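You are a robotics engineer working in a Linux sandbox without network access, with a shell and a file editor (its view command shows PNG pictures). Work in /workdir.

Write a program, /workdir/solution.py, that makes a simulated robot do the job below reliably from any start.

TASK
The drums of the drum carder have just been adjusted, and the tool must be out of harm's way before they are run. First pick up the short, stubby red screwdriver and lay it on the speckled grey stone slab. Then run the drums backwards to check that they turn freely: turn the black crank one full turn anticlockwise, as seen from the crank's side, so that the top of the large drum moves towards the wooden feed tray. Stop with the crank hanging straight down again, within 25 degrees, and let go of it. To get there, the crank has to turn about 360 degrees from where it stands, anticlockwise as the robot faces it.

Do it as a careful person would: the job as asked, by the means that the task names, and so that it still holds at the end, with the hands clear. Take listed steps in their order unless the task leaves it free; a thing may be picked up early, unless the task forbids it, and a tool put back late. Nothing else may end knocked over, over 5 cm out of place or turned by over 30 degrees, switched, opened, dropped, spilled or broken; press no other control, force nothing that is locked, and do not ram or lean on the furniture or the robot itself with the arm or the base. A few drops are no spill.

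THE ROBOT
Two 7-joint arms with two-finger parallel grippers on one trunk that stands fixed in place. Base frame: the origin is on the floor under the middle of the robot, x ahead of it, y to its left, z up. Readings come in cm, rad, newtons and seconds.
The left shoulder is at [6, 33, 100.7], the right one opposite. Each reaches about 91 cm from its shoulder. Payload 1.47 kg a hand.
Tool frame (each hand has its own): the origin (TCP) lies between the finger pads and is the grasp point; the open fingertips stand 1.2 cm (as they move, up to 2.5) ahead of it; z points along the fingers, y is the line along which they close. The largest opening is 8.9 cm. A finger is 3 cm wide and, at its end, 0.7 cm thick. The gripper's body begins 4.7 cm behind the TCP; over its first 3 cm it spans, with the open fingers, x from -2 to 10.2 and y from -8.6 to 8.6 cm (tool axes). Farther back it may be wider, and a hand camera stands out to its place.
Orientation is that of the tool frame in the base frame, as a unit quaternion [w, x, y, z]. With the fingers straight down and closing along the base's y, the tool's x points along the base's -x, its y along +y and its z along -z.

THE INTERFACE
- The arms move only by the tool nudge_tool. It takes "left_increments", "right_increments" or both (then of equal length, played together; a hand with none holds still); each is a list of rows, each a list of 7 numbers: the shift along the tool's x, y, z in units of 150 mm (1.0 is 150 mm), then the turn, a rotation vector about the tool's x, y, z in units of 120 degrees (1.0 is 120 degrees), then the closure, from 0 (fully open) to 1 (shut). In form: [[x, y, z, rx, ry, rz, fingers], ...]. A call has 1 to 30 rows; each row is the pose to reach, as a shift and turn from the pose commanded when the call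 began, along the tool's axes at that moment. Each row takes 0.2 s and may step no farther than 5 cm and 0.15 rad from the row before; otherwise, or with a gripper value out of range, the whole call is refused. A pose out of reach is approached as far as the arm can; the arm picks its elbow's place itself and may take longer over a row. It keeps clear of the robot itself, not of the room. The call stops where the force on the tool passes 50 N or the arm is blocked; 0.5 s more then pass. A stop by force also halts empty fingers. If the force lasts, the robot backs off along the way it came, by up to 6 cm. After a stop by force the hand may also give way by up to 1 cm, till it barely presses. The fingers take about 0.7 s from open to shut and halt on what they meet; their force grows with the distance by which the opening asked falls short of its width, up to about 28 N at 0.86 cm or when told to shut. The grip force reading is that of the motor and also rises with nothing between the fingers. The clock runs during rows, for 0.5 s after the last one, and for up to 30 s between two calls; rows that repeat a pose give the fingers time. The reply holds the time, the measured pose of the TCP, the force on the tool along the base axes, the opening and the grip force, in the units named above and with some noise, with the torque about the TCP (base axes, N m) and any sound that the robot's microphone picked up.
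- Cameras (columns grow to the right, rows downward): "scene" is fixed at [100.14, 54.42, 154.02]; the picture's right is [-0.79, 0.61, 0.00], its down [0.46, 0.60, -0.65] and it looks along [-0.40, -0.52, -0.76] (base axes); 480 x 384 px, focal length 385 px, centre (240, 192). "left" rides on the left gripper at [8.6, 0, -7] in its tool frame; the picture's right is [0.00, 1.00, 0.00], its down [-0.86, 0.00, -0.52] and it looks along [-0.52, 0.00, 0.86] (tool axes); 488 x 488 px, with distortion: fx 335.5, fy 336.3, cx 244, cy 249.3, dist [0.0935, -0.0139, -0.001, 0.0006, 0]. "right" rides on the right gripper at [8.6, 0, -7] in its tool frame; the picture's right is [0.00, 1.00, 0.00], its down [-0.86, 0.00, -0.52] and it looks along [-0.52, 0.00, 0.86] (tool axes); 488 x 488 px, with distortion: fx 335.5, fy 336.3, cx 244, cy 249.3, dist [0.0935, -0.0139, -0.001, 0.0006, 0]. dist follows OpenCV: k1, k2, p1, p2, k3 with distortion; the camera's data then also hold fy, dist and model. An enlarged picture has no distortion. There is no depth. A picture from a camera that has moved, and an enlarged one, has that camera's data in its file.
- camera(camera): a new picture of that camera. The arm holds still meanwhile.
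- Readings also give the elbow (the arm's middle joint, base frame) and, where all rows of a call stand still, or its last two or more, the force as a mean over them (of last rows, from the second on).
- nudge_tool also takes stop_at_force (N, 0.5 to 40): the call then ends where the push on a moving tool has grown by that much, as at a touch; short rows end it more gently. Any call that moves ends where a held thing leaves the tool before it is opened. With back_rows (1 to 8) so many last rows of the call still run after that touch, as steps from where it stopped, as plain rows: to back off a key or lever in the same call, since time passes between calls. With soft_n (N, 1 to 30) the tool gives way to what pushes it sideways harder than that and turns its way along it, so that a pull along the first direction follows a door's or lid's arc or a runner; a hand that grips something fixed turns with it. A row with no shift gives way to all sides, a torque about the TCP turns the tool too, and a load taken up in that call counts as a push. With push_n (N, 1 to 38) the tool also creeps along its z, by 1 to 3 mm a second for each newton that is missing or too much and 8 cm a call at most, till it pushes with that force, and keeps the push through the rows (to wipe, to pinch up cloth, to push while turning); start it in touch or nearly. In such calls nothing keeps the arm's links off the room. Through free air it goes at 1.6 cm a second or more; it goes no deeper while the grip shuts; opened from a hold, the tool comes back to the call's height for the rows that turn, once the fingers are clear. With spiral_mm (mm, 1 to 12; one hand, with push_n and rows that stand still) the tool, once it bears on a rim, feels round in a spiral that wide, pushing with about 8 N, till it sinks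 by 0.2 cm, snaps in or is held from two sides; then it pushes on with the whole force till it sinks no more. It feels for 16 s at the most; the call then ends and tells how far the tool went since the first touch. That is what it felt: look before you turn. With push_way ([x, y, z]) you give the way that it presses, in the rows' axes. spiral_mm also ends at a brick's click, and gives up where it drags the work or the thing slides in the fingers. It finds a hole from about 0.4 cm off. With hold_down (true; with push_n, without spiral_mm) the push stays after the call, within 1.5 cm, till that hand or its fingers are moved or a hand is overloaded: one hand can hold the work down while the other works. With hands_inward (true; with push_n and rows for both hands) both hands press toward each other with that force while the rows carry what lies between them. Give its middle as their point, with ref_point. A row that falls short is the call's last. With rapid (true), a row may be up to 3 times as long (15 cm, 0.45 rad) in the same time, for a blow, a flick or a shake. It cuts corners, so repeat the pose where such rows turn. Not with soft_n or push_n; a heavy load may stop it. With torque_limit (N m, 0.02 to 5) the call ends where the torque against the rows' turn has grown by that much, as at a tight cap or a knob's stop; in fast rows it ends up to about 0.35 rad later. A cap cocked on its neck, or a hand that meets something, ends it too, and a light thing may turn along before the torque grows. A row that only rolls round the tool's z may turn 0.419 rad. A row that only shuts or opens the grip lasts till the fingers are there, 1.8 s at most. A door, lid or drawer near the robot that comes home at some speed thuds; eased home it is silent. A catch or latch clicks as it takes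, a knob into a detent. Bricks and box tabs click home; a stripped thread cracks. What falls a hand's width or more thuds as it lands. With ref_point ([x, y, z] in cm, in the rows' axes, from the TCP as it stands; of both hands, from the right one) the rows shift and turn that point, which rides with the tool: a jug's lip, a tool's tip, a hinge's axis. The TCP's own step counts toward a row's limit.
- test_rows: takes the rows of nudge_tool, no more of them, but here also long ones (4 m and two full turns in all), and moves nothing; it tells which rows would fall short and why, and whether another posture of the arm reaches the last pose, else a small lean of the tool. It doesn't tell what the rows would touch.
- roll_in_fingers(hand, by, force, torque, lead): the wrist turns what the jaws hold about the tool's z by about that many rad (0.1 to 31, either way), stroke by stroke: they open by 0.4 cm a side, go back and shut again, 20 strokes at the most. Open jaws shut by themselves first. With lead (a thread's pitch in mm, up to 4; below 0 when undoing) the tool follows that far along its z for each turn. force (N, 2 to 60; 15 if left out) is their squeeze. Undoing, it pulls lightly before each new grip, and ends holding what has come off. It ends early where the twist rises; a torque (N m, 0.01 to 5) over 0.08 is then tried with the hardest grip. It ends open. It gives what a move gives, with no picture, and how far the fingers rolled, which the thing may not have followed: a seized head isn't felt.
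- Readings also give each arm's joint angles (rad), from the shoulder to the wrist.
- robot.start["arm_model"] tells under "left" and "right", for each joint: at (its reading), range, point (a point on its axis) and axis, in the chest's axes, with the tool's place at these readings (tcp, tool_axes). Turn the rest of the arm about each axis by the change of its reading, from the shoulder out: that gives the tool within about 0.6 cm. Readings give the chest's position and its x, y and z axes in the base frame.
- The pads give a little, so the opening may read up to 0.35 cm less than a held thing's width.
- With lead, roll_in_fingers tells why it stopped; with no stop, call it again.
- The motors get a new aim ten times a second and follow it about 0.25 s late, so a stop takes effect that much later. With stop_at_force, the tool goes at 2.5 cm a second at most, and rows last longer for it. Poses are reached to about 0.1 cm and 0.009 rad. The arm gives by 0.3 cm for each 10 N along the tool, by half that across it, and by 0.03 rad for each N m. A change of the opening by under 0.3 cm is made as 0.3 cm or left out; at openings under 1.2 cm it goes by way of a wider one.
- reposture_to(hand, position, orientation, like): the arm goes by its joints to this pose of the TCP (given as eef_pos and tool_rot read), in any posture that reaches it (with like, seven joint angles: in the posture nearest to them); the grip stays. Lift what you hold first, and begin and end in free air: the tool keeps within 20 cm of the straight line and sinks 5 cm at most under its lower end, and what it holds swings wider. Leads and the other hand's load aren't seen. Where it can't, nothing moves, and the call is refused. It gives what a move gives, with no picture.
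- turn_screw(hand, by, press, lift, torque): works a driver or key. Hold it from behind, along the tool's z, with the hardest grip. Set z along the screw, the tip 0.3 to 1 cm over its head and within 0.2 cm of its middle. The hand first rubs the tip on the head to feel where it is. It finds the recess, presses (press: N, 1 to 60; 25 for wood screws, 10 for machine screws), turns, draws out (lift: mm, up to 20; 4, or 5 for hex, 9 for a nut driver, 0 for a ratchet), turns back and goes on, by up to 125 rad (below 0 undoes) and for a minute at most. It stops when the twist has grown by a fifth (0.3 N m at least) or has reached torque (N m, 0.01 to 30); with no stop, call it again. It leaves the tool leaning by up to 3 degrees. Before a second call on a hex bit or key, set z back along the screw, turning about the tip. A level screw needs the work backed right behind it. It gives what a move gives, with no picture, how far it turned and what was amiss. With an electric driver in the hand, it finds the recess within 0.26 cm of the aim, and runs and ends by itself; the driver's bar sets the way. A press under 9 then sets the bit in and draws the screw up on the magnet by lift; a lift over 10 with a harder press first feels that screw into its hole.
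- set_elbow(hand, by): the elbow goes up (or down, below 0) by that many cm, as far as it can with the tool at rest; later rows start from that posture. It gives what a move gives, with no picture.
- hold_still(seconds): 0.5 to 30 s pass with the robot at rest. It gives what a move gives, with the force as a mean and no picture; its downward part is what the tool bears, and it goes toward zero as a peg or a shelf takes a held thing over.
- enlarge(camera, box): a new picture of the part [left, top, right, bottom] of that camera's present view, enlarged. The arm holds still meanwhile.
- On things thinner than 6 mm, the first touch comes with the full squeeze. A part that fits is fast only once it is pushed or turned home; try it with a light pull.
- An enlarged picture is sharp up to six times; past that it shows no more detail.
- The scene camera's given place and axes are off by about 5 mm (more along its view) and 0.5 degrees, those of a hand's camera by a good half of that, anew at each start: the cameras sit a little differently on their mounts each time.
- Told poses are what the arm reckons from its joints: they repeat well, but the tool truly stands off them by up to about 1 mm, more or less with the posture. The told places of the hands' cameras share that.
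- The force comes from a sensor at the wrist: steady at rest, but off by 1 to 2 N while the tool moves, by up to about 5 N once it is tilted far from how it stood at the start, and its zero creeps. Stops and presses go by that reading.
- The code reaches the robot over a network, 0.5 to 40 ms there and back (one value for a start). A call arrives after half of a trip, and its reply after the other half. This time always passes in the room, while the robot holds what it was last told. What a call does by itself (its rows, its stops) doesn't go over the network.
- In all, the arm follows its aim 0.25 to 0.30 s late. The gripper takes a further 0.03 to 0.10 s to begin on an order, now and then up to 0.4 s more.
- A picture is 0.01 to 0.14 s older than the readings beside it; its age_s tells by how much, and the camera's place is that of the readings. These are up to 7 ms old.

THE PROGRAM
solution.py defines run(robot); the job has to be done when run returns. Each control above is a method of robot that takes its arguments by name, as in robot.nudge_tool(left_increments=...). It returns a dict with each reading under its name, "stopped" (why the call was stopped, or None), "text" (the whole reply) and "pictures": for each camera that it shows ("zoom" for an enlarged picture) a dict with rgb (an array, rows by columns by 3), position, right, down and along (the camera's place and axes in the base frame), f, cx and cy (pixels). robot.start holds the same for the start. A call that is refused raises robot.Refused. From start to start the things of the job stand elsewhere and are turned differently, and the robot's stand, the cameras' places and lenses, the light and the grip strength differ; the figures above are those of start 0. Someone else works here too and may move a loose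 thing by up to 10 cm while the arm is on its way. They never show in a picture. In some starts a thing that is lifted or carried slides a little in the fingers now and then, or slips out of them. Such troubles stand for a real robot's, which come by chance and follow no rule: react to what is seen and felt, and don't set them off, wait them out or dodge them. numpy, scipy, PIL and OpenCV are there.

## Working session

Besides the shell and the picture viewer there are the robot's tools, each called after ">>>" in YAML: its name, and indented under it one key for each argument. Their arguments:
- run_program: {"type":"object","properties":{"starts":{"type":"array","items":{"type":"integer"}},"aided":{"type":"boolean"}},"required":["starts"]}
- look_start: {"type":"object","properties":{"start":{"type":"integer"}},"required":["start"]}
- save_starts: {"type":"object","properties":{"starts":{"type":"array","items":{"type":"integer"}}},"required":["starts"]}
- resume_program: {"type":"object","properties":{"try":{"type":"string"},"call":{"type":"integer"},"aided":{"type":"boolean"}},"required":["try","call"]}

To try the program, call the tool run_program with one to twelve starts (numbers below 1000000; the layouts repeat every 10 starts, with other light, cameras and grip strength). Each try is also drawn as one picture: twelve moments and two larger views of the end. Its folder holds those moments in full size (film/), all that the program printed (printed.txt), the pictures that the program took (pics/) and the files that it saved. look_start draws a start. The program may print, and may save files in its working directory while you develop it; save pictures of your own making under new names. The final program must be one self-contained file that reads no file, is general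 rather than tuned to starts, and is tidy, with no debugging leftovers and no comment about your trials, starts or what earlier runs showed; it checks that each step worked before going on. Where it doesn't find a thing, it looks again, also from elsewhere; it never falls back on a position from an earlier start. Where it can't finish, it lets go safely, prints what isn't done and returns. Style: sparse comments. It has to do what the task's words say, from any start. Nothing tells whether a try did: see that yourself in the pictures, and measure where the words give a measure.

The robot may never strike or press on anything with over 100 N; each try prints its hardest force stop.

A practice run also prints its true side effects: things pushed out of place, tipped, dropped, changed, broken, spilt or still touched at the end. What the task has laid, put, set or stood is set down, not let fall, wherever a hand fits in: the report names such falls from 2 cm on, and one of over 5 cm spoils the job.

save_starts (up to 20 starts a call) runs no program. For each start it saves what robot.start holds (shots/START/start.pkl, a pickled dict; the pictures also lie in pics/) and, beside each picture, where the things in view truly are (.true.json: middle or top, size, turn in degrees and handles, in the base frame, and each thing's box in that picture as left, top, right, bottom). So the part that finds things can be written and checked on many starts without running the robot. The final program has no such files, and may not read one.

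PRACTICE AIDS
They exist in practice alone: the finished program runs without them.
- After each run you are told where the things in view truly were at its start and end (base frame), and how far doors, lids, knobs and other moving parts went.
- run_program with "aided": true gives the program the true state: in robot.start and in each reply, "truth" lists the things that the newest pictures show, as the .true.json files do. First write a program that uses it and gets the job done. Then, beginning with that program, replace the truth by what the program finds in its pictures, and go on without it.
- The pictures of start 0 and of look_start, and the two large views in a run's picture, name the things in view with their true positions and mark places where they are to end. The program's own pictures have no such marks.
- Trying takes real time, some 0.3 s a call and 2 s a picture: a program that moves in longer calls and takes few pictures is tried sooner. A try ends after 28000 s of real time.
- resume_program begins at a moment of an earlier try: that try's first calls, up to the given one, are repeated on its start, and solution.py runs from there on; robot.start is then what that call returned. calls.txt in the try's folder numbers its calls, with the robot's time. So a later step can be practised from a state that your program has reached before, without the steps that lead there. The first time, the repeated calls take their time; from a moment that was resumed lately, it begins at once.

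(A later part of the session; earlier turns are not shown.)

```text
truly, at the start (base frame, cm): stubby screwdriver middle [73.2, -9.9, 85.9], turned 135.0 degrees; granite slab middle [47.1, 14.2, 80.8], turned -41.0 degrees; crank middle [45.2, -15.7, 87.0], turned to 0.0 degrees (shut 0.0, open 360.0); crank side rear block screw middle [46.7, -20.1, 93.2], turned to -0.0 degrees (shut 0.0, open 360.0); crank side bearing block middle [48.0, -18.7, 91.1], slid to -0.08 (shut -0.2, open 0.4); crank side front block screw middle [51.9, -14.9, 93.2], turned to -0.0 degrees (shut 0.0, open 360.0); yellow hold-down lever middle [39.6, -29.7, 88.8], turned to 0.0 degrees (shut 0.0, open 90.0); hold-down jaw middle [41.5, -27.7, 87.9], slid to -0.01 (shut -0.1, open 0.2); rear cap screw middle [56.5, -10.3, 92.9], turned to -0.0 degrees (shut 0.0, open 360.0); fibre guard middle [57.8, -11.4, 92.9], slid to 0.0 (shut 0.0, open 0.8); fibre guard screw middle [57.8, -11.5, 92.8], turned to -0.0 degrees (shut 0.0, open 360.0); crank grip middle [40.5, -12.9, 79.8], turned to 0.0 degrees (shut 0.0, open 360.0); large drum middle [57.6, -27.5, 90.0], turned to 0.0 degrees (shut 0.0, open 360.0); front cap screw middle [61.2, -5.4, 92.9], turned to -0.0 degrees (shut 0.0, open 360.0); drum carder middle [63.8, -21.8, 87.7], turned 135.0 degrees; ink pad middle [29.0, 26.9, 80.8], turned 135.0 degrees
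truly, at the end (base frame, cm): stubby screwdriver middle [48.3, 14.6, 82.9], turned 142.0 degrees; granite slab middle [47.1, 14.2, 80.8], turned -42.0 degrees; crank middle [45.3, -15.7, 87.0], turned to -358.9 degrees (shut 0.0, open 360.0); pulley side rear block screw middle [65.7, -39.0, 93.2], turned to 0.0 degrees (shut 0.0, open 360.0); large drum middle [57.6, -27.5, 90.0], turned to -358.9 degrees (shut 0.0, open 360.0); crank side front block screw middle [51.9, -14.9, 93.2], turned to 0.0 degrees (shut 0.0, open 360.0); crank side bearing block middle [48.0, -18.7, 91.1], slid to -0.08 (shut -0.2, open 0.4); pulley side bearing block middle [66.9, -37.7, 91.1], slid to 0.01 (shut -0.2, open 0.4); yellow hold-down lever middle [39.6, -29.7, 88.8], turned to 0.0 degrees (shut 0.0, open 90.0); hold-down jaw middle [41.5, -27.7, 87.9], slid to -0.01 (shut -0.1, open 0.2); fibre guard middle [57.8, -11.4, 92.9], slid to 0.0 (shut 0.0, open 0.8); fibre guard screw middle [57.8, -11.5, 92.8], turned to 0.0 degrees (shut 0.0, open 360.0); rear cap screw middle [56.5, -10.3, 92.9], turned to 0.0 degrees (shut 0.0, open 360.0); small drum middle [68.2, -18.7, 88.9], turned to -71.8 degrees (shut 0.0, open 360.0); drum carder middle [63.8, -21.8, 87.7], turned 135.0 degrees; sponge middle [44.5, 38.9, 81.6]
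truly, parts that move: crank turns from 0 (shut) to 360 (open) degrees: 0 at the start, -358.9 to 1.1 on the way, -358.9 at the end; crank side rear block screw turns from 0 (shut) to 360 (open) degrees: -0 at the start, -0 to -0 on the way, 0 at the end; crank side bearing block slides from -2 (shut) to 4 (open) mm: -0.8 at the start, -0.8 to -0.8 on the way, -0.8 at the end; crank side front block screw turns from 0 (shut) to 360 (open) degrees: -0 at the start, -0 to -0 on the way, 0 at the end; yellow hold-down lever turns from 0 (shut) to 90 (open) degrees: 0 at the start, 0 to 0 on the way, 0 at the end; hold-down jaw slides from -1 (shut) to 2 (open) mm: -0.1 at the start, -0.1 to -0.1 on the way, -0.1 at the end; rear cap screw turns from 0 (shut) to 360 (open) degrees: -0 at the start, -0 to -0 on the way, 0 at the end; fibre guard slides from 0 (shut) to 8 (open) mm: 0 at the start, 0 to 0 on the way, 0 at the end

start 417: the program ran to its end; ended at 103 s after 48 calls; force stops 0; side effects: none; picture: runs/022_start417/film.png
truly, at the start (base frame, cm): stubby screwdriver middle [73.2, -9.9, 85.9], turned 135.0 degrees; granite slab middle [55.5, 18.0, 80.8], turned 58.0 degrees; crank middle [45.2, -15.7, 87.0], turned to 0.0 degrees (shut 0.0, open 360.0); crank side rear block screw middle [46.7, -20.1, 93.2], turned to -0.0 degrees (shut 0.0, open 360.0); crank side bearing block middle [48.0, -18.7, 91.1], slid to -0.08 (shut -0.2, open 0.4); crank side front block screw middle [51.9, -14.9, 93.2], turned to -0.0 degrees (shut 0.0, open 360.0); hold-down jaw middle [41.5, -27.7, 87.9], slid to -0.01 (shut -0.1, open 0.2); yellow hold-down lever middle [39.6, -29.7, 88.8], turned to 0.0 degrees (shut 0.0, open 90.0); rear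 cap screw middle [56.5, -10.3, 92.9], turned to -0.0 degrees (shut 0.0, open 360.0); fibre guard middle [57.8, -11.4, 92.9], slid to 0.0 (shut 0.0, open 0.8); fibre guard screw middle [57.8, -11.5, 92.8], turned to -0.0 degrees (shut 0.0, open 360.0); large drum middle [57.6, -27.5, 90.0], turned to 0.0 degrees (shut 0.0, open 360.0); front cap screw middle [61.2, -5.4, 92.9], turned to -0.0 degrees (shut 0.0, open 360.0); crank grip middle [40.5, -12.9, 79.8], turned to 0.0 degrees (shut 0.0, open 360.0); drum carder middle [63.8, -21.8, 87.7], turned 135.0 degrees; small drum middle [68.2, -18.7, 88.9], turned to 0.0 degrees (shut 0.0, open 360.0)
truly, at the end (base frame, cm): stubby screwdriver middle [54.7, 18.1, 82.9], turned 135.0 degrees; granite slab middle [55.5, 18.0, 80.8], turned 58.0 degrees; crank middle [45.2, -15.7, 87.0], turned to -359.7 degrees (shut 0.0, open 360.0); crank side rear block screw middle [46.7, -20.1, 93.2], turned to 0.0 degrees (shut 0.0, open 360.0); pulley side rear block screw middle [65.6, -39.0, 93.2], turned to 0.0 degrees (shut 0.0, open 360.0); large drum middle [57.6, -27.5, 90.0], turned to -359.7 degrees (shut 0.0, open 360.0); crank side front block screw middle [51.9, -14.9, 93.2], turned to 0.0 degrees (shut 0.0, open 360.0); crank side bearing block middle [48.0, -18.7, 91.1], slid to -0.08 (shut -0.2, open 0.4); pulley side bearing block middle [66.9, -37.7, 91.1], slid to 0.01 (shut -0.2, open 0.4); pulley side front block screw middle [70.8, -33.8, 93.2], turned to 0.0 degrees (shut 0.0, open 360.0); yellow hold-down lever middle [39.6, -29.7, 88.8], turned to 0.0 degrees (shut 0.0, open 90.0); hold-down jaw middle [41.5, -27.7, 87.9], slid to -0.01 (shut -0.1, open 0.2); fibre guard middle [57.8, -11.4, 92.9],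 slid to 0.0 (shut 0.0, open 0.8); fibre guard screw middle [57.8, -11.5, 92.8], turned to 0.0 degrees (shut 0.0, open 360.0); rear cap screw middle [56.5, -10.3, 92.9], turned to 0.0 degrees (shut 0.0, open 360.0); small drum middle [68.2, -18.7, 88.9], turned to -71.9 degrees (shut 0.0, open 360.0)
truly, parts that move: crank turns from 0 (shut) to 360 (open) degrees: 0 at the start, -359.7 to 0.2 on the way, -359.7 at the end; crank side rear block screw turns from 0 (shut) to 360 (open) degrees: -0 at the start, -0 to -0 on the way, 0 at the end; crank side bearing block slides from -2 (shut) to 4 (open) mm: -0.8 at the start, -0.8 to -0.8 on the way, -0.8 at the end; crank side front block screw turns from 0 (shut) to 360 (open) degrees: -0 at the start, -0 to -0 on the way, 0 at the end; hold-down jaw slides from -1 (shut) to 2 (open) mm: -0.1 at the start, -0.1 to -0.1 on the way, -0.1 at the end; yellow hold-down lever turns from 0 (shut) to 90 (open) degrees: 0 at the start, 0 to 0 on the way, 0 at the end; rear cap screw turns from 0 (shut) to 360 (open) degrees: -0 at the start, -0 to -0 on the way, 0 at the end; fibre guard slides from 0 (shut) to 8 (open) mm: 0 at the start, 0 to 0 on the way, 0 at the end

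start 418: the program ran to its end; ended at 187 s after 106 calls; force stops 0; side effects: none; picture: runs/022_start418/film.png
truly, at the start (base frame, cm): stubby screwdriver middle [76.8, 0.7, 85.9], turned 135.0 degrees; granite slab middle [70.0, 32.5, 80.8], turned 36.0 degrees; crank middle [48.7, -5.1, 87.0], turned to 0.0 degrees (shut 0.0, open 360.0); crank side rear block screw middle [50.2, -9.5, 93.2], turned to -0.0 degrees (shut 0.0, open 360.0); yellow hold-down lever middle [43.1, -19.1, 88.8], turned to 0.0 degrees (shut 0.0, open 90.0); crank side bearing block middle [51.6, -8.1, 91.1], slid to -0.08 (shut -0.2, open 0.4); hold-down jaw middle [45.1, -17.1, 87.9], slid to -0.01 (shut -0.1, open 0.2); crank side front block screw middle [55.4, -4.3, 93.2], turned to -0.0 degrees (shut 0.0, open 360.0); rear cap screw middle [60.0, 0.4, 92.9], turned to -0.0 degrees (shut 0.0, open 360.0); fibre guard middle [61.3, -0.8, 92.9], slid to 0.0 (shut 0.0, open 0.8); fibre guard screw middle [61.3, -0.9, 92.8], turned to -0.0 degrees (shut 0.0, open 360.0); large drum middle [61.2, -16.9, 90.0], turned to 0.0 degrees (shut 0.0, open 360.0); front cap screw middle [64.8, 5.2, 92.9], turned to -0.0 degrees (shut 0.0, open 360.0); crank grip middle [44.0, -2.3, 79.8], turned to 0.0 degrees (shut 0.0, open 360.0); ink pad middle [32.5, 37.5, 80.8], turned 135.0 degrees; drum carder middle [67.3, -11.2, 87.7], turned 135.0 degrees
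truly, at the end (base frame, cm): stubby screwdriver middle [71.1, 31.4, 82.9], turned 116.0 degrees; granite slab middle [70.0, 32.5, 80.8], turned 36.0 degrees; crank middle [48.8, -5.1, 87.0], turned to -359.2 degrees (shut 0.0, open 360.0); pulley side rear block screw middle [69.2, -28.4, 93.2], turned to 0.0 degrees (shut 0.0, open 360.0); pulley side bearing block middle [70.4, -27.1, 91.1], slid to 0.01 (shut -0.2, open 0.4); yellow hold-down lever middle [43.1, -19.1, 88.8], turned to 0.0 degrees (shut 0.0, open 90.0); large drum middle [61.2, -16.9, 90.0], turned to -359.2 degrees (shut 0.0, open 360.0); pulley side front block screw middle [74.4, -23.2, 93.2], turned to 0.0 degrees (shut 0.0, open 360.0); hold-down jaw middle [45.1, -17.1, 87.9], slid to -0.01 (shut -0.1, open 0.2); crank side bearing block middle [51.6, -8.1, 91.1], slid to -0.08 (shut -0.2, open 0.4); sponge middle [48.1, 49.5, 81.6]; fibre guard middle [61.3, -0.8, 92.9], slid to 0.0 (shut 0.0, open 0.8); ink pad middle [32.5, 37.5, 80.8], turned 135.0 degrees; drum carder middle [67.3, -11.2, 87.7], turned 135.0 degrees; small drum middle [71.8, -8.1, 88.9], turned to -71.8 degrees (shut 0.0, open 360.0)
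truly, parts that move: crank turns from 0 (shut) to 360 (open) degrees: 0 at the start, -359.2 to 0.8 on the way, -359.2 at the end; crank side rear block screw turns from 0 (shut) to 360 (open) degrees: -0 at the start, -0 to -0 on the way, 0 at the end; yellow hold-down lever turns from 0 (shut) to 90 (open) degrees: 0 at the start, 0 to 0 on the way, 0 at the end; crank side bearing block slides from -2 (shut) to 4 (open) mm: -0.8 at the start, -0.8 to -0.8 on the way, -0.8 at the end; hold-down jaw slides from -1 (shut) to 2 (open) mm: -0.1 at the start, -0.1 to -0.1 on the way, -0.1 at the end; crank side front block screw turns from 0 (shut) to 360 (open) degrees: -0 at the start, -0 to -0 on the way, 0 at the end; rear cap screw turns from 0 (shut) to 360 (open) degrees: -0 at the start, -0 to -0 on the way, 0 at the end; fibre guard slides from 0 (shut) to 8 (open) mm: 0 at the start, 0 to 0 on the way, 0 at the end

start 419: the program ran to its end; ended at 165 s after 76 calls; force stops 0; side effects: none; picture: runs/022_start419/film.png
truly, at the start (base frame, cm): stubby screwdriver middle [83.8, -6.3, 85.9], turned 135.0 degrees; granite slab middle [80.4, 30.9, 80.8], turned -20.0 degrees; crank middle [55.8, -12.2, 87.0], turned to 0.0 degrees (shut 0.0, open 360.0); crank side rear block screw middle [57.3, -16.5, 93.2], turned to -0.0 degrees (shut 0.0, open 360.0); yellow hold-down lever middle [50.2, -26.2, 88.8], turned to 0.0 degrees (shut 0.0, open 90.0); crank side bearing block middle [58.6, -15.2, 91.1], slid to -0.08 (shut -0.2, open 0.4); hold-down jaw middle [52.1, -24.1, 87.9], slid to -0.01 (shut -0.1, open 0.2); ink pad middle [39.6, 30.4, 80.8], turned 135.0 degrees; crank side front block screw middle [62.5, -11.3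, 93.2], turned to -0.0 degrees (shut 0.0, open 360.0); crank grip middle [51.1, -9.3, 79.8], turned to 0.0 degrees (shut 0.0, open 360.0); rear cap screw middle [67.1, -6.7, 92.9], turned to -0.0 degrees (shut 0.0, open 360.0); fibre guard middle [68.4, -7.9, 92.9], slid to 0.0 (shut 0.0, open 0.8); fibre guard screw middle [68.4, -8.0, 92.8], turned to -0.0 degrees (shut 0.0, open 360.0); sponge middle [55.2, 42.4, 81.6]; large drum middle [68.2, -23.9, 90.0], turned to 0.0 degrees (shut 0.0, open 360.0); front cap screw middle [71.8, -1.9, 92.9], turned to -0.0 degrees (shut 0.0, open 360.0)
truly, at the end (base frame, cm): stubby screwdriver middle [79.3, 31.4, 82.9], turned 138.0 degrees; granite slab middle [80.4, 30.9, 80.8], turned -20.0 degrees; crank middle [55.8, -12.2, 87.0], turned to -360.0 degrees (shut 0.0, open 360.0); yellow hold-down lever middle [50.2, -26.2, 88.8], turned to 0.0 degrees (shut 0.0, open 90.0); crank side rear block screw middle [57.3, -16.5, 93.2], turned to 0.0 degrees (shut 0.0, open 360.0); hold-down jaw middle [52.1, -24.1, 87.9], slid to -0.01 (shut -0.1, open 0.2); crank side bearing block middle [58.6, -15.2, 91.1], slid to -0.08 (shut -0.2, open 0.4); large drum middle [68.2, -23.9, 90.0], turned to -360.0 degrees (shut 0.0, open 360.0); crank side front block screw middle [62.5, -11.3, 93.2], turned to 0.0 degrees (shut 0.0, open 360.0); pulley side bearing block middle [77.5, -34.2, 91.1], slid to 0.01 (shut -0.2, open 0.4); sponge middle [55.2, 42.4, 81.6]; fibre guard middle [68.4, -7.9, 92.9], slid to 0.0 (shut 0.0, open 0.8); ink pad middle [39.6, 30.4, 80.8], turned 135.0 degrees; drum carder middle [74.4, -18.3, 87.7], turned 135.0 degrees; small drum middle [78.8, -15.2, 88.9], turned to -72.0 degrees (shut 0.0, open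 360.0)
truly, parts that move: crank turns from 0 (shut) to 360 (open) degrees: 0 at the start, -360 to 0.1 on the way, -360 at the end; crank side rear block screw turns from 0 (shut) to 360 (open) degrees: -0 at the start, -0 to -0 on the way, 0 at the end; yellow hold-down lever turns from 0 (shut) to 90 (open) degrees: 0 at the start, 0 to 0 on the way, 0 at the end; crank side bearing block slides from -2 (shut) to 4 (open) mm: -0.8 at the start, -0.8 to -0.8 on the way, -0.8 at the end; hold-down jaw slides from -1 (shut) to 2 (open) mm: -0.1 at the start, -0.1 to -0.1 on the way, -0.1 at the end; crank side front block screw turns from 0 (shut) to 360 (open) degrees: -0 at the start, -0 to -0 on the way, 0 at the end; crank grip turns from 0 (shut) to 360 (open) degrees: 0 at the start, -360.4 to 0 on the way, -360.4 at the end; rear cap screw turns from 0 (shut) to 360 (open) degrees: -0 at the start, -0 to -0 on the way, 0 at the end

start 429: the program ran to its end; ended at 132 s after 61 calls; force stops 0; side effects: none; picture: runs/022_start429/film.png
truly, at the start (base frame, cm): stubby screwdriver middle [83.8, -6.3, 85.9], turned 135.0 degrees; granite slab middle [80.4, 30.9, 80.8], turned -20.0 degrees; crank middle [55.8, -12.2, 87.0], turned to 0.0 degrees (shut 0.0, open 360.0); crank side rear block screw middle [57.3, -16.5, 93.2], turned to -0.0 degrees (shut 0.0, open 360.0); crank side bearing block middle [58.6, -15.2, 91.1], slid to -0.08 (shut -0.2, open 0.4); yellow hold-down lever middle [50.2, -26.2, 88.8], turned to 0.0 degrees (shut 0.0, open 90.0); hold-down jaw middle [52.1, -24.1, 87.9], slid to -0.01 (shut -0.1, open 0.2); crank side front block screw middle [62.5, -11.3, 93.2], turned to -0.0 degrees (shut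 0.0, open 360.0); crank grip middle [51.1, -9.3, 79.8], turned to 0.0 degrees (shut 0.0, open 360.0); rear cap screw middle [67.1, -6.7, 92.9], turned to -0.0 degrees (shut 0.0, open 360.0); ink pad middle [39.6, 30.4, 80.8], turned 135.0 degrees; fibre guard middle [68.4, -7.9, 92.9], slid to 0.0 (shut 0.0, open 0.8); fibre guard screw middle [68.4, -8.0, 92.8], turned to -0.0 degrees (shut 0.0, open 360.0); large drum middle [68.2, -23.9, 90.0], turned to 0.0 degrees (shut 0.0, open 360.0); front cap screw middle [71.8, -1.9, 92.9], turned to -0.0 degrees (shut 0.0, open 360.0); sponge middle [55.2, 42.4, 81.6]
truly, at the end (base frame, cm): stubby screwdriver middle [79.8, 31.8, 82.9], turned 135.0 degrees; granite slab middle [80.4, 30.9, 80.8], turned -20.0 degrees; crank middle [55.8, -12.1, 87.0], turned to -359.3 degrees (shut 0.0, open 360.0); yellow hold-down lever middle [50.2, -26.2, 88.8], turned to 0.0 degrees (shut 0.0, open 90.0); crank side rear block screw middle [57.3, -16.5, 93.2], turned to 0.0 degrees (shut 0.0, open 360.0); hold-down jaw middle [52.1, -24.1, 87.9], slid to -0.01 (shut -0.1, open 0.2); crank side bearing block middle [58.6, -15.2, 91.1], slid to -0.08 (shut -0.2, open 0.4); large drum middle [68.2, -23.9, 90.0], turned to -359.3 degrees (shut 0.0, open 360.0); sponge middle [55.2, 42.4, 81.6]; fibre guard middle [68.4, -7.9, 92.9], slid to 0.0 (shut 0.0, open 0.8); ink pad middle [39.6, 30.4, 80.8], turned 135.0 degrees; drum carder middle [74.4, -18.3, 87.7], turned 135.0 degrees; small drum middle [78.8, -15.2, 88.9], turned to -71.9 degrees (shut 0.0, open 360.0)
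truly, parts that move: crank turns from 0 (shut) to 360 (open) degrees: 0 at the start, -359.3 to 0.7 on the way, -359.3 at the end; crank side rear block screw turns from 0 (shut) to 360 (open) degrees: -0 at the start, -0 to -0 on the way, 0 at the end; crank side bearing block slides from -2 (shut) to 4 (open) mm: -0.8 at the start, -0.8 to -0.8 on the way, -0.8 at the end; yellow hold-down lever turns from 0 (shut) to 90 (open) degrees: 0 at the start, 0 to 0 on the way, 0 at the end; hold-down jaw slides from -1 (shut) to 2 (open) mm: -0.1 at the start, -0.1 to -0.1 on the way, -0.1 at the end; crank side front block screw turns from 0 (shut) to 360 (open) degrees: -0 at the start, -0 to -0 on the way, 0 at the end; crank grip turns from 0 (shut) to 360 (open) degrees: 0 at the start, -359.7 to 0.5 on the way, -359.7 at the end; rear cap screw turns from 0 (shut) to 360 (open) degrees: -0 at the start, -0 to -0 on the way, 0 at the end

start 439: the program ran to its end; ended at 99 s after 48 calls; force stops 0; side effects: none; picture: runs/022_start439/film.png
truly, at the start (base frame, cm): stubby screwdriver middle [83.8, -6.3, 85.9], turned 135.0 degrees; granite slab middle [80.4, 30.9, 80.8], turned -20.0 degrees; crank middle [55.8, -12.2, 87.0], turned to 0.0 degrees (shut 0.0, open 360.0); crank side rear block screw middle [57.3, -16.5, 93.2], turned to -0.0 degrees (shut 0.0, open 360.0); yellow hold-down lever middle [50.2, -26.2, 88.8], turned to 0.0 degrees (shut 0.0, open 90.0); crank side bearing block middle [58.6, -15.2, 91.1], slid to -0.08 (shut -0.2, open 0.4); hold-down jaw middle [52.1, -24.1, 87.9], slid to -0.01 (shut -0.1, open 0.2); crank side front block screw middle [62.5, -11.3, 93.2], turned to -0.0 degrees (shut 0.0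, open 360.0); crank grip middle [51.1, -9.3, 79.8], turned to 0.0 degrees (shut 0.0, open 360.0); ink pad middle [39.6, 30.4, 80.8], turned 135.0 degrees; rear cap screw middle [67.1, -6.7, 92.9], turned to -0.0 degrees (shut 0.0, open 360.0); fibre guard middle [68.4, -7.9, 92.9], slid to 0.0 (shut 0.0, open 0.8); fibre guard screw middle [68.4, -8.0, 92.8], turned to -0.0 degrees (shut 0.0, open 360.0); large drum middle [68.2, -23.9, 90.0], turned to 0.0 degrees (shut 0.0, open 360.0); front cap screw middle [71.8, -1.9, 92.9], turned to -0.0 degrees (shut 0.0, open 360.0); sponge middle [55.2, 42.4, 81.6]
truly, at the end (base frame, cm): stubby screwdriver middle [80.1, 30.1, 82.9], turned 135.0 degrees; granite slab middle [80.4, 30.9, 80.8], turned -20.0 degrees; crank middle [55.9, -12.1, 87.0], turned to -359.0 degrees (shut 0.0, open 360.0); yellow hold-down lever middle [50.2, -26.2, 88.8], turned to 0.0 degrees (shut 0.0, open 90.0); crank side rear block screw middle [57.3, -16.5, 93.2], turned to 0.0 degrees (shut 0.0, open 360.0); hold-down jaw middle [52.1, -24.1, 87.9], slid to -0.01 (shut -0.1, open 0.2); crank side bearing block middle [58.6, -15.2, 91.1], slid to -0.08 (shut -0.2, open 0.4); large drum middle [68.2, -23.9, 90.0], turned to -359.0 degrees (shut 0.0, open 360.0); crank side front block screw middle [62.5, -11.3, 93.2], turned to 0.0 degrees (shut 0.0, open 360.0); sponge middle [55.2, 42.4, 81.6]; fibre guard middle [68.4, -7.9, 92.9], slid to 0.0 (shut 0.0, open 0.8); ink pad middle [39.6, 30.4, 80.8], turned 135.0 degrees; drum carder middle [74.4, -18.3, 87.7], turned 135.0 degrees; small drum middle [78.8, -15.2, 88.9], turned to -71.8 degrees (shut 0.0, open 360.0)
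truly, parts that move: crank turns from 0 (shut) to 360 (open) degrees: 0 at the start, -359 to 0.8 on the way, -359 at the end; crank side rear block screw turns from 0 (shut) to 360 (open) degrees: -0 at the start, -0 to -0 on the way, 0 at the end; yellow hold-down lever turns from 0 (shut) to 90 (open) degrees: 0 at the start, 0 to 0 on the way, 0 at the end; crank side bearing block slides from -2 (shut) to 4 (open) mm: -0.8 at the start, -0.8 to -0.8 on the way, -0.8 at the end; hold-down jaw slides from -1 (shut) to 2 (open) mm: -0.1 at the start, -0.1 to -0.1 on the way, -0.1 at the end; crank side front block screw turns from 0 (shut) to 360 (open) degrees: -0 at the start, -0 to -0 on the way, 0 at the end; crank grip turns from 0 (shut) to 360 (open) degrees: 0 at the start, -359.7 to 0.3 on the way, -359.7 at the end; rear cap screw turns from 0 (shut) to 360 (open) degrees: -0 at the start, -0 to -0 on the way, 0 at the end
```

```bash
cd /workdir && python3 summ.py 022; cat runs/022_start*/printed.txt
```

```text
022_start410 @15.42 23.3 5.93 y315.2 G[-4.4 w1.7 s1 -2.8 [36. 8. 0.] hold 0.53 sc 5.93] pick lay_ crank 0.17 crank 6.46 
022_start411 @15.45 23.3 5.93 y315.0 G[-4.4 w1.7 s1 -3.2 [19. 5. -0.] hold 0.91 sc 6.40] pick lay_ crank 0.17 crank 6.45 
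022_start412 @15.41 23.28 5.93 y315.6 G[-4.4 w1.7 s1 -3.1 [20. 5. 0.] hold 0.90 sc 6.40] pick:F @21.06 19.71 5.93 y310.9 G[-4.4 w1.7 s1 -3.0 [39. 24. -0.] hold 0.17 sc 5.11] DR[left way [-5.71 3.76 0. ] draw @15.4 23.52 5.93 y314.7 G[-4.4 w1.7 s1 -3.2 [21. 3. 0.] hold 0.94 sc 6.29] pick lay_ crank 0.17 crank 6.47 
022_start413 @15.44 23.29 5.93 y315.6 G[-4.4 w1.7 s1 -2.9 [29. 7. -0.] hold 0.63 sc 6.11] pick lay_ crank 0.18 crank 6.46 
022_start414 @15.4 23.27 5.93 y314.8 G[-4.4 w1.7 s1 -2.9 [29. 7. -0.] hold 0.62 sc 6.11] pick lay_ crank 0.17 crank 6.44 
022_start415 @15.41 23.3 5.93 y315.0 G[-4.4 w1.7 s1 -3.1 [20. 5. 0.] hold 0.91 sc 6.40] pick STOP[33.1  the held thing left the too] lay_: Slipped() @-0.6 15.39 1.33 y75.8 G[1.5 w4.6 s-1 0.6 [-39. 2. 5.] hold 0.39 sc 5.75] pick STOP[53.1  the held thing left the too] lay_: Slipped() @ 2.81 19.41 1.33 y99.3 None DR[left way [-1.58 9.87 0. ] draw @-0.14 27.68 1.33 y77.7 G[1.5 w4.6 s-1 2.6 [-23. 0. -0.] hold 1.02 sc 6.50] pick lay_ crank 0.18 crank 6.47 
022_start416 @15.41 23.3 5.93 y315.3 G[-4.4 w1.7 s1 -3.2 [19. 5. -0.] hold 0.91 sc 6.40] pick:F @22.35 20.16 5.93 y314.3 G[-4.4 w1.7 s1 -3.0 [40. 25. -0.] hold 0.16 sc 5.31] DR[left way [-7.05 3.34 0. ] draw @15.19 23.53 5.93 y315.2 G[-4.4 w1.7 s1 -3.2 [20. 3. -0.] hold 0.94 sc 6.31] STOP[57.7  the force on the tool chang] pick STOP[63.0  the held thing left the too] lay_: Slipped() search @ 6.31 24.68 5.93 y320.8 G[-4.4 w3.1 s1 -5.4 [ 4. -0. -6.] hold 0.13 sc 4.79] DR[left way [ 8.95 -1.17 0. ] draw @13.9 23.82 5.93 y319.9 G[-4.4 w1.7 s1 -3.8 [13. 3. -0.] hold 0.90 sc 6.27] pick lay_: Slipped() @12.48 23.72 5.93 y318.8 G[-4.4 w1.7 s1 -3.6 [12. 3. -0.] hold 1.08 sc 6.30] pick STOP[121.6  the held thing left the too] lay_: Slipped() @12.05 23.7 5.93 y320.7 G[-4.4 w1.7 s1 -3.2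 [12. 5. -0.] hold 1.26 sc 6.36] pick STOP[137.3  the held thing left the too] lay_: Slipped() @11.42 23.69 5.93 y320.9 G[-4.4 w1.7 s1 -3.0 [10. 9. 1.] hold 1.26 sc 6.24] pick lay_ crank 0.17 crank 6.45 
022_start417 @15.39 23.27 5.93 y315.1 G[-4.4 w1.7 s1 -3.1 [20. 6. 0.] hold 0.90 sc 6.39] pick lay_ crank 0.17 crank 6.46 
022_start418 @15.46 23.28 5.93 y315.3 G[-4.4 w1.7 s1 -3.1 [19. 5. -0.] hold 0.96 sc 6.40] pick lay_: Slipped() @13.83 23.56 5.93 y315.1 G[-4.4 w1.7 s1 -3.8 [14. 2. 0.] hold 0.94 sc 6.29] pick lay_: Slipped() @12.76 23.59 5.93 y315.8 G[-4.4 w1.7 s1 -3.8 [11. 2. -0.] hold 1.01 sc 6.29] pick STOP[55.0  the held thing left the too] lay_: Slipped() @12.04 23.54 5.93 y315.0 G[-4.4 w1.7 s1 -3.1 [10. 2. -0.] hold 1.34 sc 6.28] pick STOP[72.4  the held thing left the too] lay_: Slipped() @ 5.69 24.74 5.93 y300.8 None DR[left way [ 9.61 -1.24 0. ] draw @14.6 23.86 5.93 y297.7 G[1.5 w4.6 s1 4.4 [37. -0. -1.] hold 0.71 sc 5.47] pick lay_ crank 0.18 crank 6.46 
022_start419 @15.27 23.36 5.93 y315.0 G[-4.4 w1.7 s1 -2.8 [35. 7. 0.] hold 0.56 sc 5.68] pick:F @21.63 19.28 5.93 y316.5 None DR[right way [-4.33 2.89 0. ] draw @17.35 22.14 5.93 y317.3 G[-4.4 w2.3 s1 -3.1 [45. 20. -0.] hold 0.16 sc 5.45] DR[left way [-2.05 1.36 0. ] draw @16.15 23.43 5.93 y317.8 G[-4.4 w1.7 s1 -3.0 [41. 11. 0.] hold 0.39 sc 5.72] pick lay_ crank 0.17 crank 6.46 
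022_start429 @15.41 23.3 5.93 y315.3 G[-4.4 w1.7 s1 -2.8 [37. 8. 0.] hold 0.52 sc 5.67] pick:F @ 9.79 21.82 5.93 y316.1 G[1.5 w4.6 s1 3.4 [42. 12. -6.] hold 0.10 sc 4.88] DR[left way [5.48 1.67 0. ] draw @15.23 23.74 5.93 y315.2 G[-4.4 w1.7 s1 -2.8 [36. 3. 0.] hold 0.66 sc 5.62] pick lay_ crank 0.17 crank 6.46 
022_start439 @15.47 23.29 5.93 y315.3 G[-4.4 w1.7 s1 -2.8 [37. 8. -0.] hold 0.51 sc 5.71] pick lay_ crank 0.17 crank 6.45 
```

View /workdir/runs/022_start415/film.png

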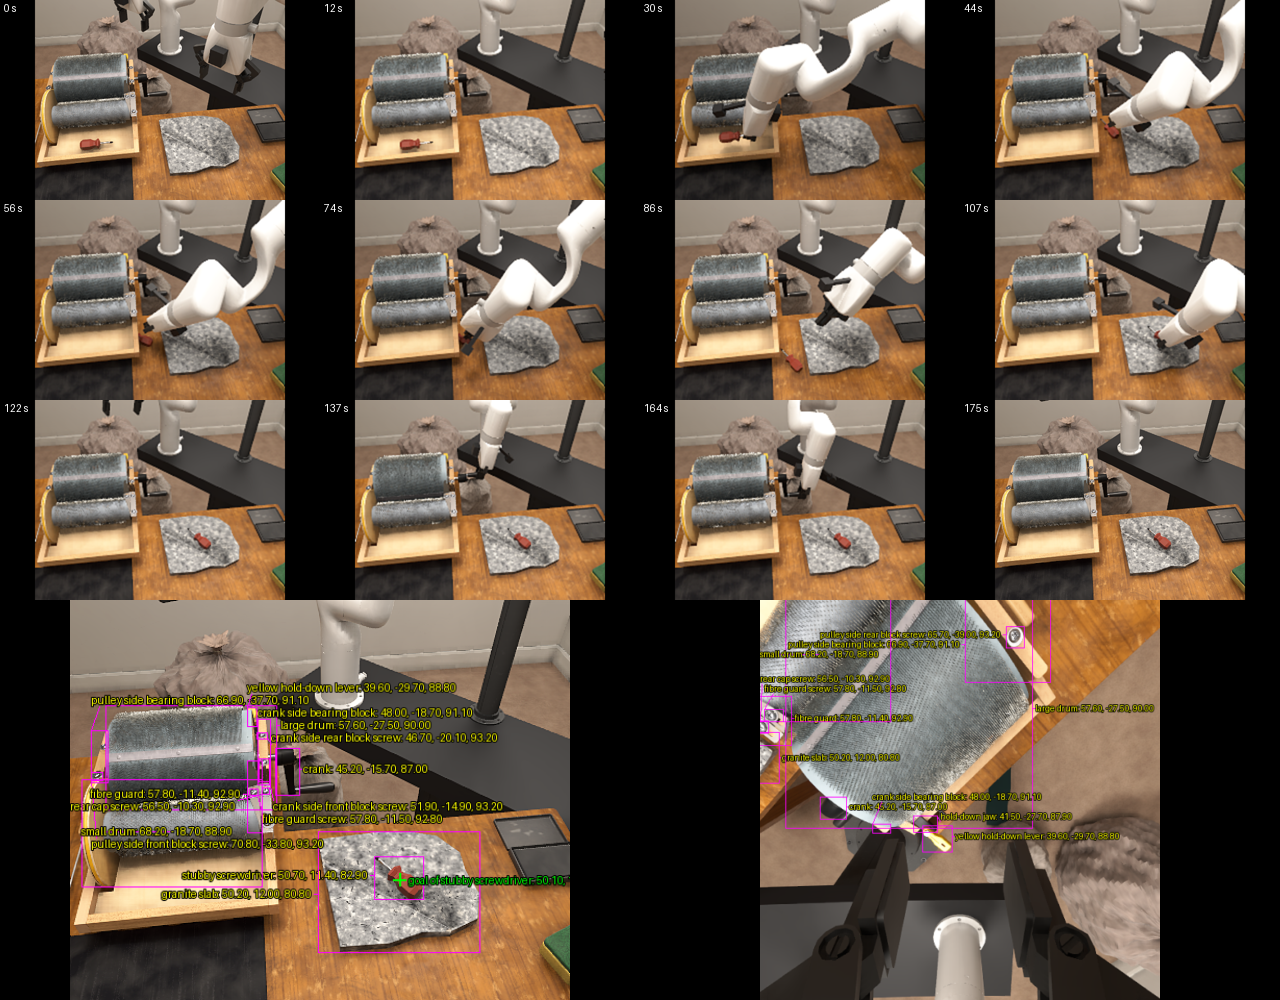

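```bash
cd /workdir && sed -n '18,95p' runs/022_start415/log.txt | cut -c1-170
```

```text
view 4 left
fit_handle  -> (D[[73.24 -9.93 86.06] own [15.2  23.35  5.93] yaw 314.9 pitch 0.0], 0.12)
   29.0 l n4 [70.58 -7.   87.78] err 0.03 w 0.59 F [0.1, 0.8, -0.8]  q [0.5 0.9 0.1] 
pick_up  -> True
   30.0 l n2 [70.33 -6.27 91.69] err 0.06 w 0.59 F [0.1, 0.3, -1.2]  q [0.5 0.9 0.1] 
plan_laying  -> ([47.98 14.38 84.77], #, D[[50.65 11.49 83.  ] own [-15.91  22.43   2.87] yaw 315.0 pitch 0.0])
   lift (4, 4)
   33.1 l n11 [57.5   6.08 93.99] err 0.14 w 0.0 F [-0.1, 0.4, -0.6]  q [0.3 0.2 0.1] stopped in row 11 (left hand): the held thing left the tool; the commanded pose is n
   34.5 l n4 [57.43  6.05 93.88] err 0.01 w 0.0 F [-0.1, 0.0, -0.9]  q [0.3 0.2 0.1] 
lay_on_slab RAISED Slipped()
   36.0 l n4 [57.44  6.05 93.88] err 0.00 w 1.67 F [0.2, 0.3, -1.0]  q [0.3 0.2 0.1] 
   37.8 l n5 [ 56.81   7.87 103.69] err 0.03 w 1.67 F [0.6, 0.8, -0.8]  q [0.3 0.1 0.1] 
view 5 left
fit_handle  -> (D[[56.46 -4.33 81.46] own [-0.6  15.39  1.33] yaw 75.8 pitch 0.0], 0.17)
plan_grasp  -> G[1.5 w4.6 s-1 0.6 [-39.   2.   5.] hold 0.39 sc 5.75]
   43.7 l n13 [56.89  0.13 90.  ] err 0.06 w 1.67 F [0.3, 0.0, -1.1]  q [0.1 0.4 0.3] 
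   45.5 l n4 [56.93  0.17 90.  ] err 0.05 w 4.59 F [0.5, 0.0, -1.1]  q [0.1 0.4 0.3] 
view 6 left
fit_handle  -> (D[[56.46 -4.37 81.46] own [-0.57 15.37  1.33] yaw 75.9 pitch 0.0], 0.10)
   48.1 l n10 [56.82 -1.51 85.47] err 0.05 w 4.59 F [0.3, 0.1, -0.7] 5 q [0.2 0.5 0.3] 
view 7 left
fit_handle  -> (D[[56.43 -4.39 81.46] own [-0.57 15.34  1.33] yaw 75.4 pitch 0.0], 0.10)
   49.8 l n5 [56.76 -2.26 83.4 ] err 0.04 w 4.56 F [1.3, -1.0, 0.7] 5 q [0.2 0.6 0.3] 
view 8 left
fit_handle  -> (D[[56.42 -4.4  81.46] own [-0.57 15.32  1.33] yaw 75.5 pitch 0.0], 0.09)
   51.6 l n4 [56.77 -2.27 83.44] err 0.12 w 3.19 F [0.4, -0.7, -0.8]  q [0.2 0.6 0.3] 
pick_up  -> True
   53.1 l n3 [56.76 -0.91 87.12] err 0.04 w 0.0 F [0.8, -0.3, -0.8]  q [0.1 0.5 0.3] stopped in row 3 (left hand): the held thing left the tool; the commanded pose is now
   54.5 l n4 [56.77 -0.89 87.16] err 0.01 w 0.0 F [0.3, -0.2, -1.0]  q [0.1 0.5 0.3] 
lay_on_slab RAISED Slipped()
   56.2 l n4 [56.76 -0.89 87.16] err 0.01 w 4.56 F [0.3, -0.7, -1.2]  q [0.1 0.5 0.3] 
   58.0 l n6 [56.96  2.44 96.59] err 0.08 w 4.56 F [0.0, 0.0, -1.1]  q [0.1 0.3 0.3] 
view 9 left
fit_handle  -> (D[[61.71 -3.92 81.46] own [ 2.81 19.41  1.33] yaw 99.3 pitch 0.0], 0.49)
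plan_grasp  -> None
plan_drag  -> DR[left way [-1.58  9.87  0.  ] z [ 0.4  -0.3  -0.86] at [-0.68 20.44  5.19] sc 5.7]
   63.3 l n4 [57.02  2.44 96.54] err 0.04 w 0.0 F [0.2, -0.4, -0.9]  q [0.1 0.3 0.3] 
   66.1 l n11 [58.24  2.32 93.9 ] err 0.04 w 0.0 F [0.2, -0.5, -0.7]  q [0.2 0.3 0.2] 
   68.7 l n10 [59.35  2.24 91.51] err 0.11 w 0.0 F [0.4, 0.2, -0.4]  q [0.4 0.4 0.1] 
   71.6 l n12 [59.97 -0.72 86.53] err 0.11 w 0.0 F [0.6, -0.2, -0.8] 4 q [0.4 0.5 0.1] 
   73.9 l n8 [59.97 -0.72 84.73] err 0.48 w 0.0 F [-0.1, 0.2, -0.1] 3 q [0.4 0.5 0.1] stopped in row 8 (left hand): the force on the tool changed by as much as was asked;
   77.1 l n13 [63.07  3.49 85.2 ] err 0.04 w 0.0 F [-0.1, 0.0, 4.4]  q [0.3 0.6 0.1] 
   80.1 l n12 [65.9   7.37 85.2 ] err 0.08 w 0.0 F [-0.1, -0.8, 2.5]  q [0.2 0.6 0.1] 
   81.5 l n4 [65.83  7.34 86.17] err 0.29 w 0.0 F [0.2, -0.1, -0.6]  q [0.2 0.6 0.1] 
   82.8 l n3 [65.21 10.33 91.06] err 0.09 w 0.0 F [0.3, 0.6, -0.8]  q [0.2 0.5 0. ] 
draw_out  -> [67.6   4.17 81.46]
   86.3 l n13 [56.73  9.26 96.46] err 0.08 w 0.0 F [-0.3, 1.1, -0.9]  q [0.4 0.  0.1] 
view 10 left
fit_handle  -> (D[[65.49  4.01 81.46] own [-0.14 27.68  1.33] yaw 77.7 pitch 0.0], 0.32)
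plan_grasp  -> G[1.5 w4.6 s-1 2.6 [-23.   0.  -0.] hold 1.02 sc 6.50]
   93.6 l n20 [66.54  8.84 90.06] err 0.06 w 0.0 F [0.2, 0.1, -0.2]  q [0.1 0.7 0.3] 
   95.4 l n4 [66.5   8.84 90.02] err 0.02 w 4.59 F [0.4, 0.2, -0.4]  q [0.1 0.7 0.3] 
view 11 left
fit_handle  -> (D[[65.43  4.   81.46] own [-0.18 27.63  1.33] yaw 78.0 pitch 0.0], 0.12)
   98.0 l n10 [66.27  7.9  85.36] err 0.06 w 4.59 F [0.1, 0.4, -0.3] 5 q [0.1 0.7 0.3] 
view 12 left
fit_handle  -> (D[[65.42  3.97 81.46] own [-0.17 27.6   1.33] yaw 77.8 pitch 0.0], 0.10)
   99.7 l n5 [66.17  7.45 83.2 ] err 0.04 w 4.59 F [0.6, -0.2, -0.4] 5 q [0.1 0.8 0.3] 
view 13 left
fit_handle  -> (D[[65.46  3.97 81.46] own [-0.14 27.63  1.33] yaw 77.9 pitch 0.0], 0.10)
   101.3 l n4 [66.21  7.46 83.2 ] err 0.04 w 3.07 F [-0.3, -0.1, -0.5]  q [0.1 0.8 0.3] 
pick_up  -> True
   102.3 l n2 [66.39  8.24 87.16] err 0.04 w 3.07 F [-0.1, 0.6, -1.2]  q [0.1 0.7 0.3] 
plan_laying  -> ([51.41 14.96 84.74], #, D[[50.65 11.49 83.  ] own [-15.91  22.43   2.87] yaw 77.7 pitch 0.0])
   104.8 l n9 [51.41 14.96 88.74] err 0.12 w 3.07 F [0.0, -0.2, -0.9]  q [-0.1  0.2  0.3] 
view 14 left
slab_middle  -> [50.7  11.34 81.73]
   106.5 l n5 [51.41 14.96 85.94] err 0.10 w 3.07 F [-0.4, 0.1, -1.0] 8 q [-0.1  0.2  0.3] 
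view 15 left
carries  -> True
   108.3 l n5 [51.41 14.96 84.34] err 0.46 w 3.07 F [0.0, 0.6, -0.2] 4 q [-0.1  0.2  0.3] stopped in row 5 (left hand): the force on the tool changed by as much as was as
   109.7 l n4 [51.44 14.99 84.8 ] err 0.01 w 3.07 F [-0.2, 0.5, -0.4]  q [-0.1  0.2  0.3] 
view 16 left
carries  -> True
   111.5 l n4 [51.44 14.98 84.8 ] err 0.00 w 4.56 F [-0.1, 0.6, -0.3]  q [-0.1  0.2  0.3] 
   113.3 l n6 [51.85 16.92 94.6 ] err 0.05 w 4.56 F [0.0, 0.1, -0.3]  q [-0.1  0.1  0.3] 
lay_on_slab  -> [50.65 11.49 83.  ]
view 17 left
```

```bash
cd /workdir && grep -n -B3 -A22 'STOP\|57.7 ' runs/022_start416/log.txt | cut -c1-170 | head -60
```

```text
43-   55.8 l n10 [70.18 -6.15 89.68] err 0.06 w 1.68 F [-0.5, 0.3, 0.3] 5 q [0.4 0.8 0.1] 
44-view 8 left
45-fit_handle  -> (D[[73.15 -9.44 85.79] own [15.02 23.54  5.93] yaw 315.1 pitch 0.0], 0.13)
46:   57.7 l n5 [70.36 -6.53 87.52] err 0.10 w 1.68 F [-0.5, -0.2, 1.0] 5 q [0.4 0.9 0.1] stopped in row 5 (left hand): the force on the tool changed by as much as was as
47-view 9 left
48-fit_handle  -> (D[[73.18 -9.46 85.79] own [15.05 23.55  5.93] yaw 315.1 pitch 0.0], 0.15)
49-   59.3 l n4 [70.28 -6.48 87.55] err 0.06 w 0.6 F [-0.2, 0.2, -0.1]  q [0.4 0.9 0.1] 
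50-pick_up  -> True
51-   60.3 l n2 [69.96 -5.89 91.45] err 0.13 w 0.6 F [-0.3, 0.2, -0.5]  q [0.4 0.8 0.1] 
52-plan_laying  -> ([45.4  17.57 84.61], #, D[[48.2  14.66 82.88] own [-19.67  23.05   3.03] yaw 315.2 pitch 0.0])
53-   lift (4, 2)
54-   63.0 l n11 [56.66  7.04 92.86] err 0.89 w 0.0 F [-0.4, -0.1, -0.1]  q [0.3 0.2 0.2] stopped in row 11 (left hand): the held thing left the tool; the commanded pose 
55-   64.3 l n4 [57.27  6.39 92.88] err 0.01 w 0.0 F [-0.4, 0.3, 0.1]  q [0.3 0.2 0.2] 
56-lay_on_slab RAISED Slipped()
57-   66.1 l n4 [57.27  6.4  92.89] err 0.01 w 1.68 F [-0.6, 0.1, 0.3]  q [0.3 0.2 0.2] 
58-   67.6 l n5 [ 56.39   8.01 102.72] err 0.05 w 1.68 F [-0.6, 0.1, -0.2]  q [0.2 0.1 0.2] 
59-view 10 left
60-fit_handle  -> (None, inf)
61-   69.9 l n8 [46.62 11.93 96.19] err 0.04 w 1.68 F [-0.7, 0.1, 1.1]  q [ 0.5 -0.3  0.1] 
62-view 11 left
63-fit_handle  -> (None, inf)
64-view 12 scene
65-red_spots  -> ([69.51 -3.85 85.79])
66-   71.7 l n5 [ 61.04   4.65 100.86] err 0.07 w 1.68 F [-0.8, 0.8, 0.9]  q [ 1.   0.1 -0.5] 
67-view 13 left
68-fit_handle  -> (D[[67.78 -2.49 85.79] own [ 6.31 24.68  5.93] yaw 320.8 pitch 0.0], 0.26)
```

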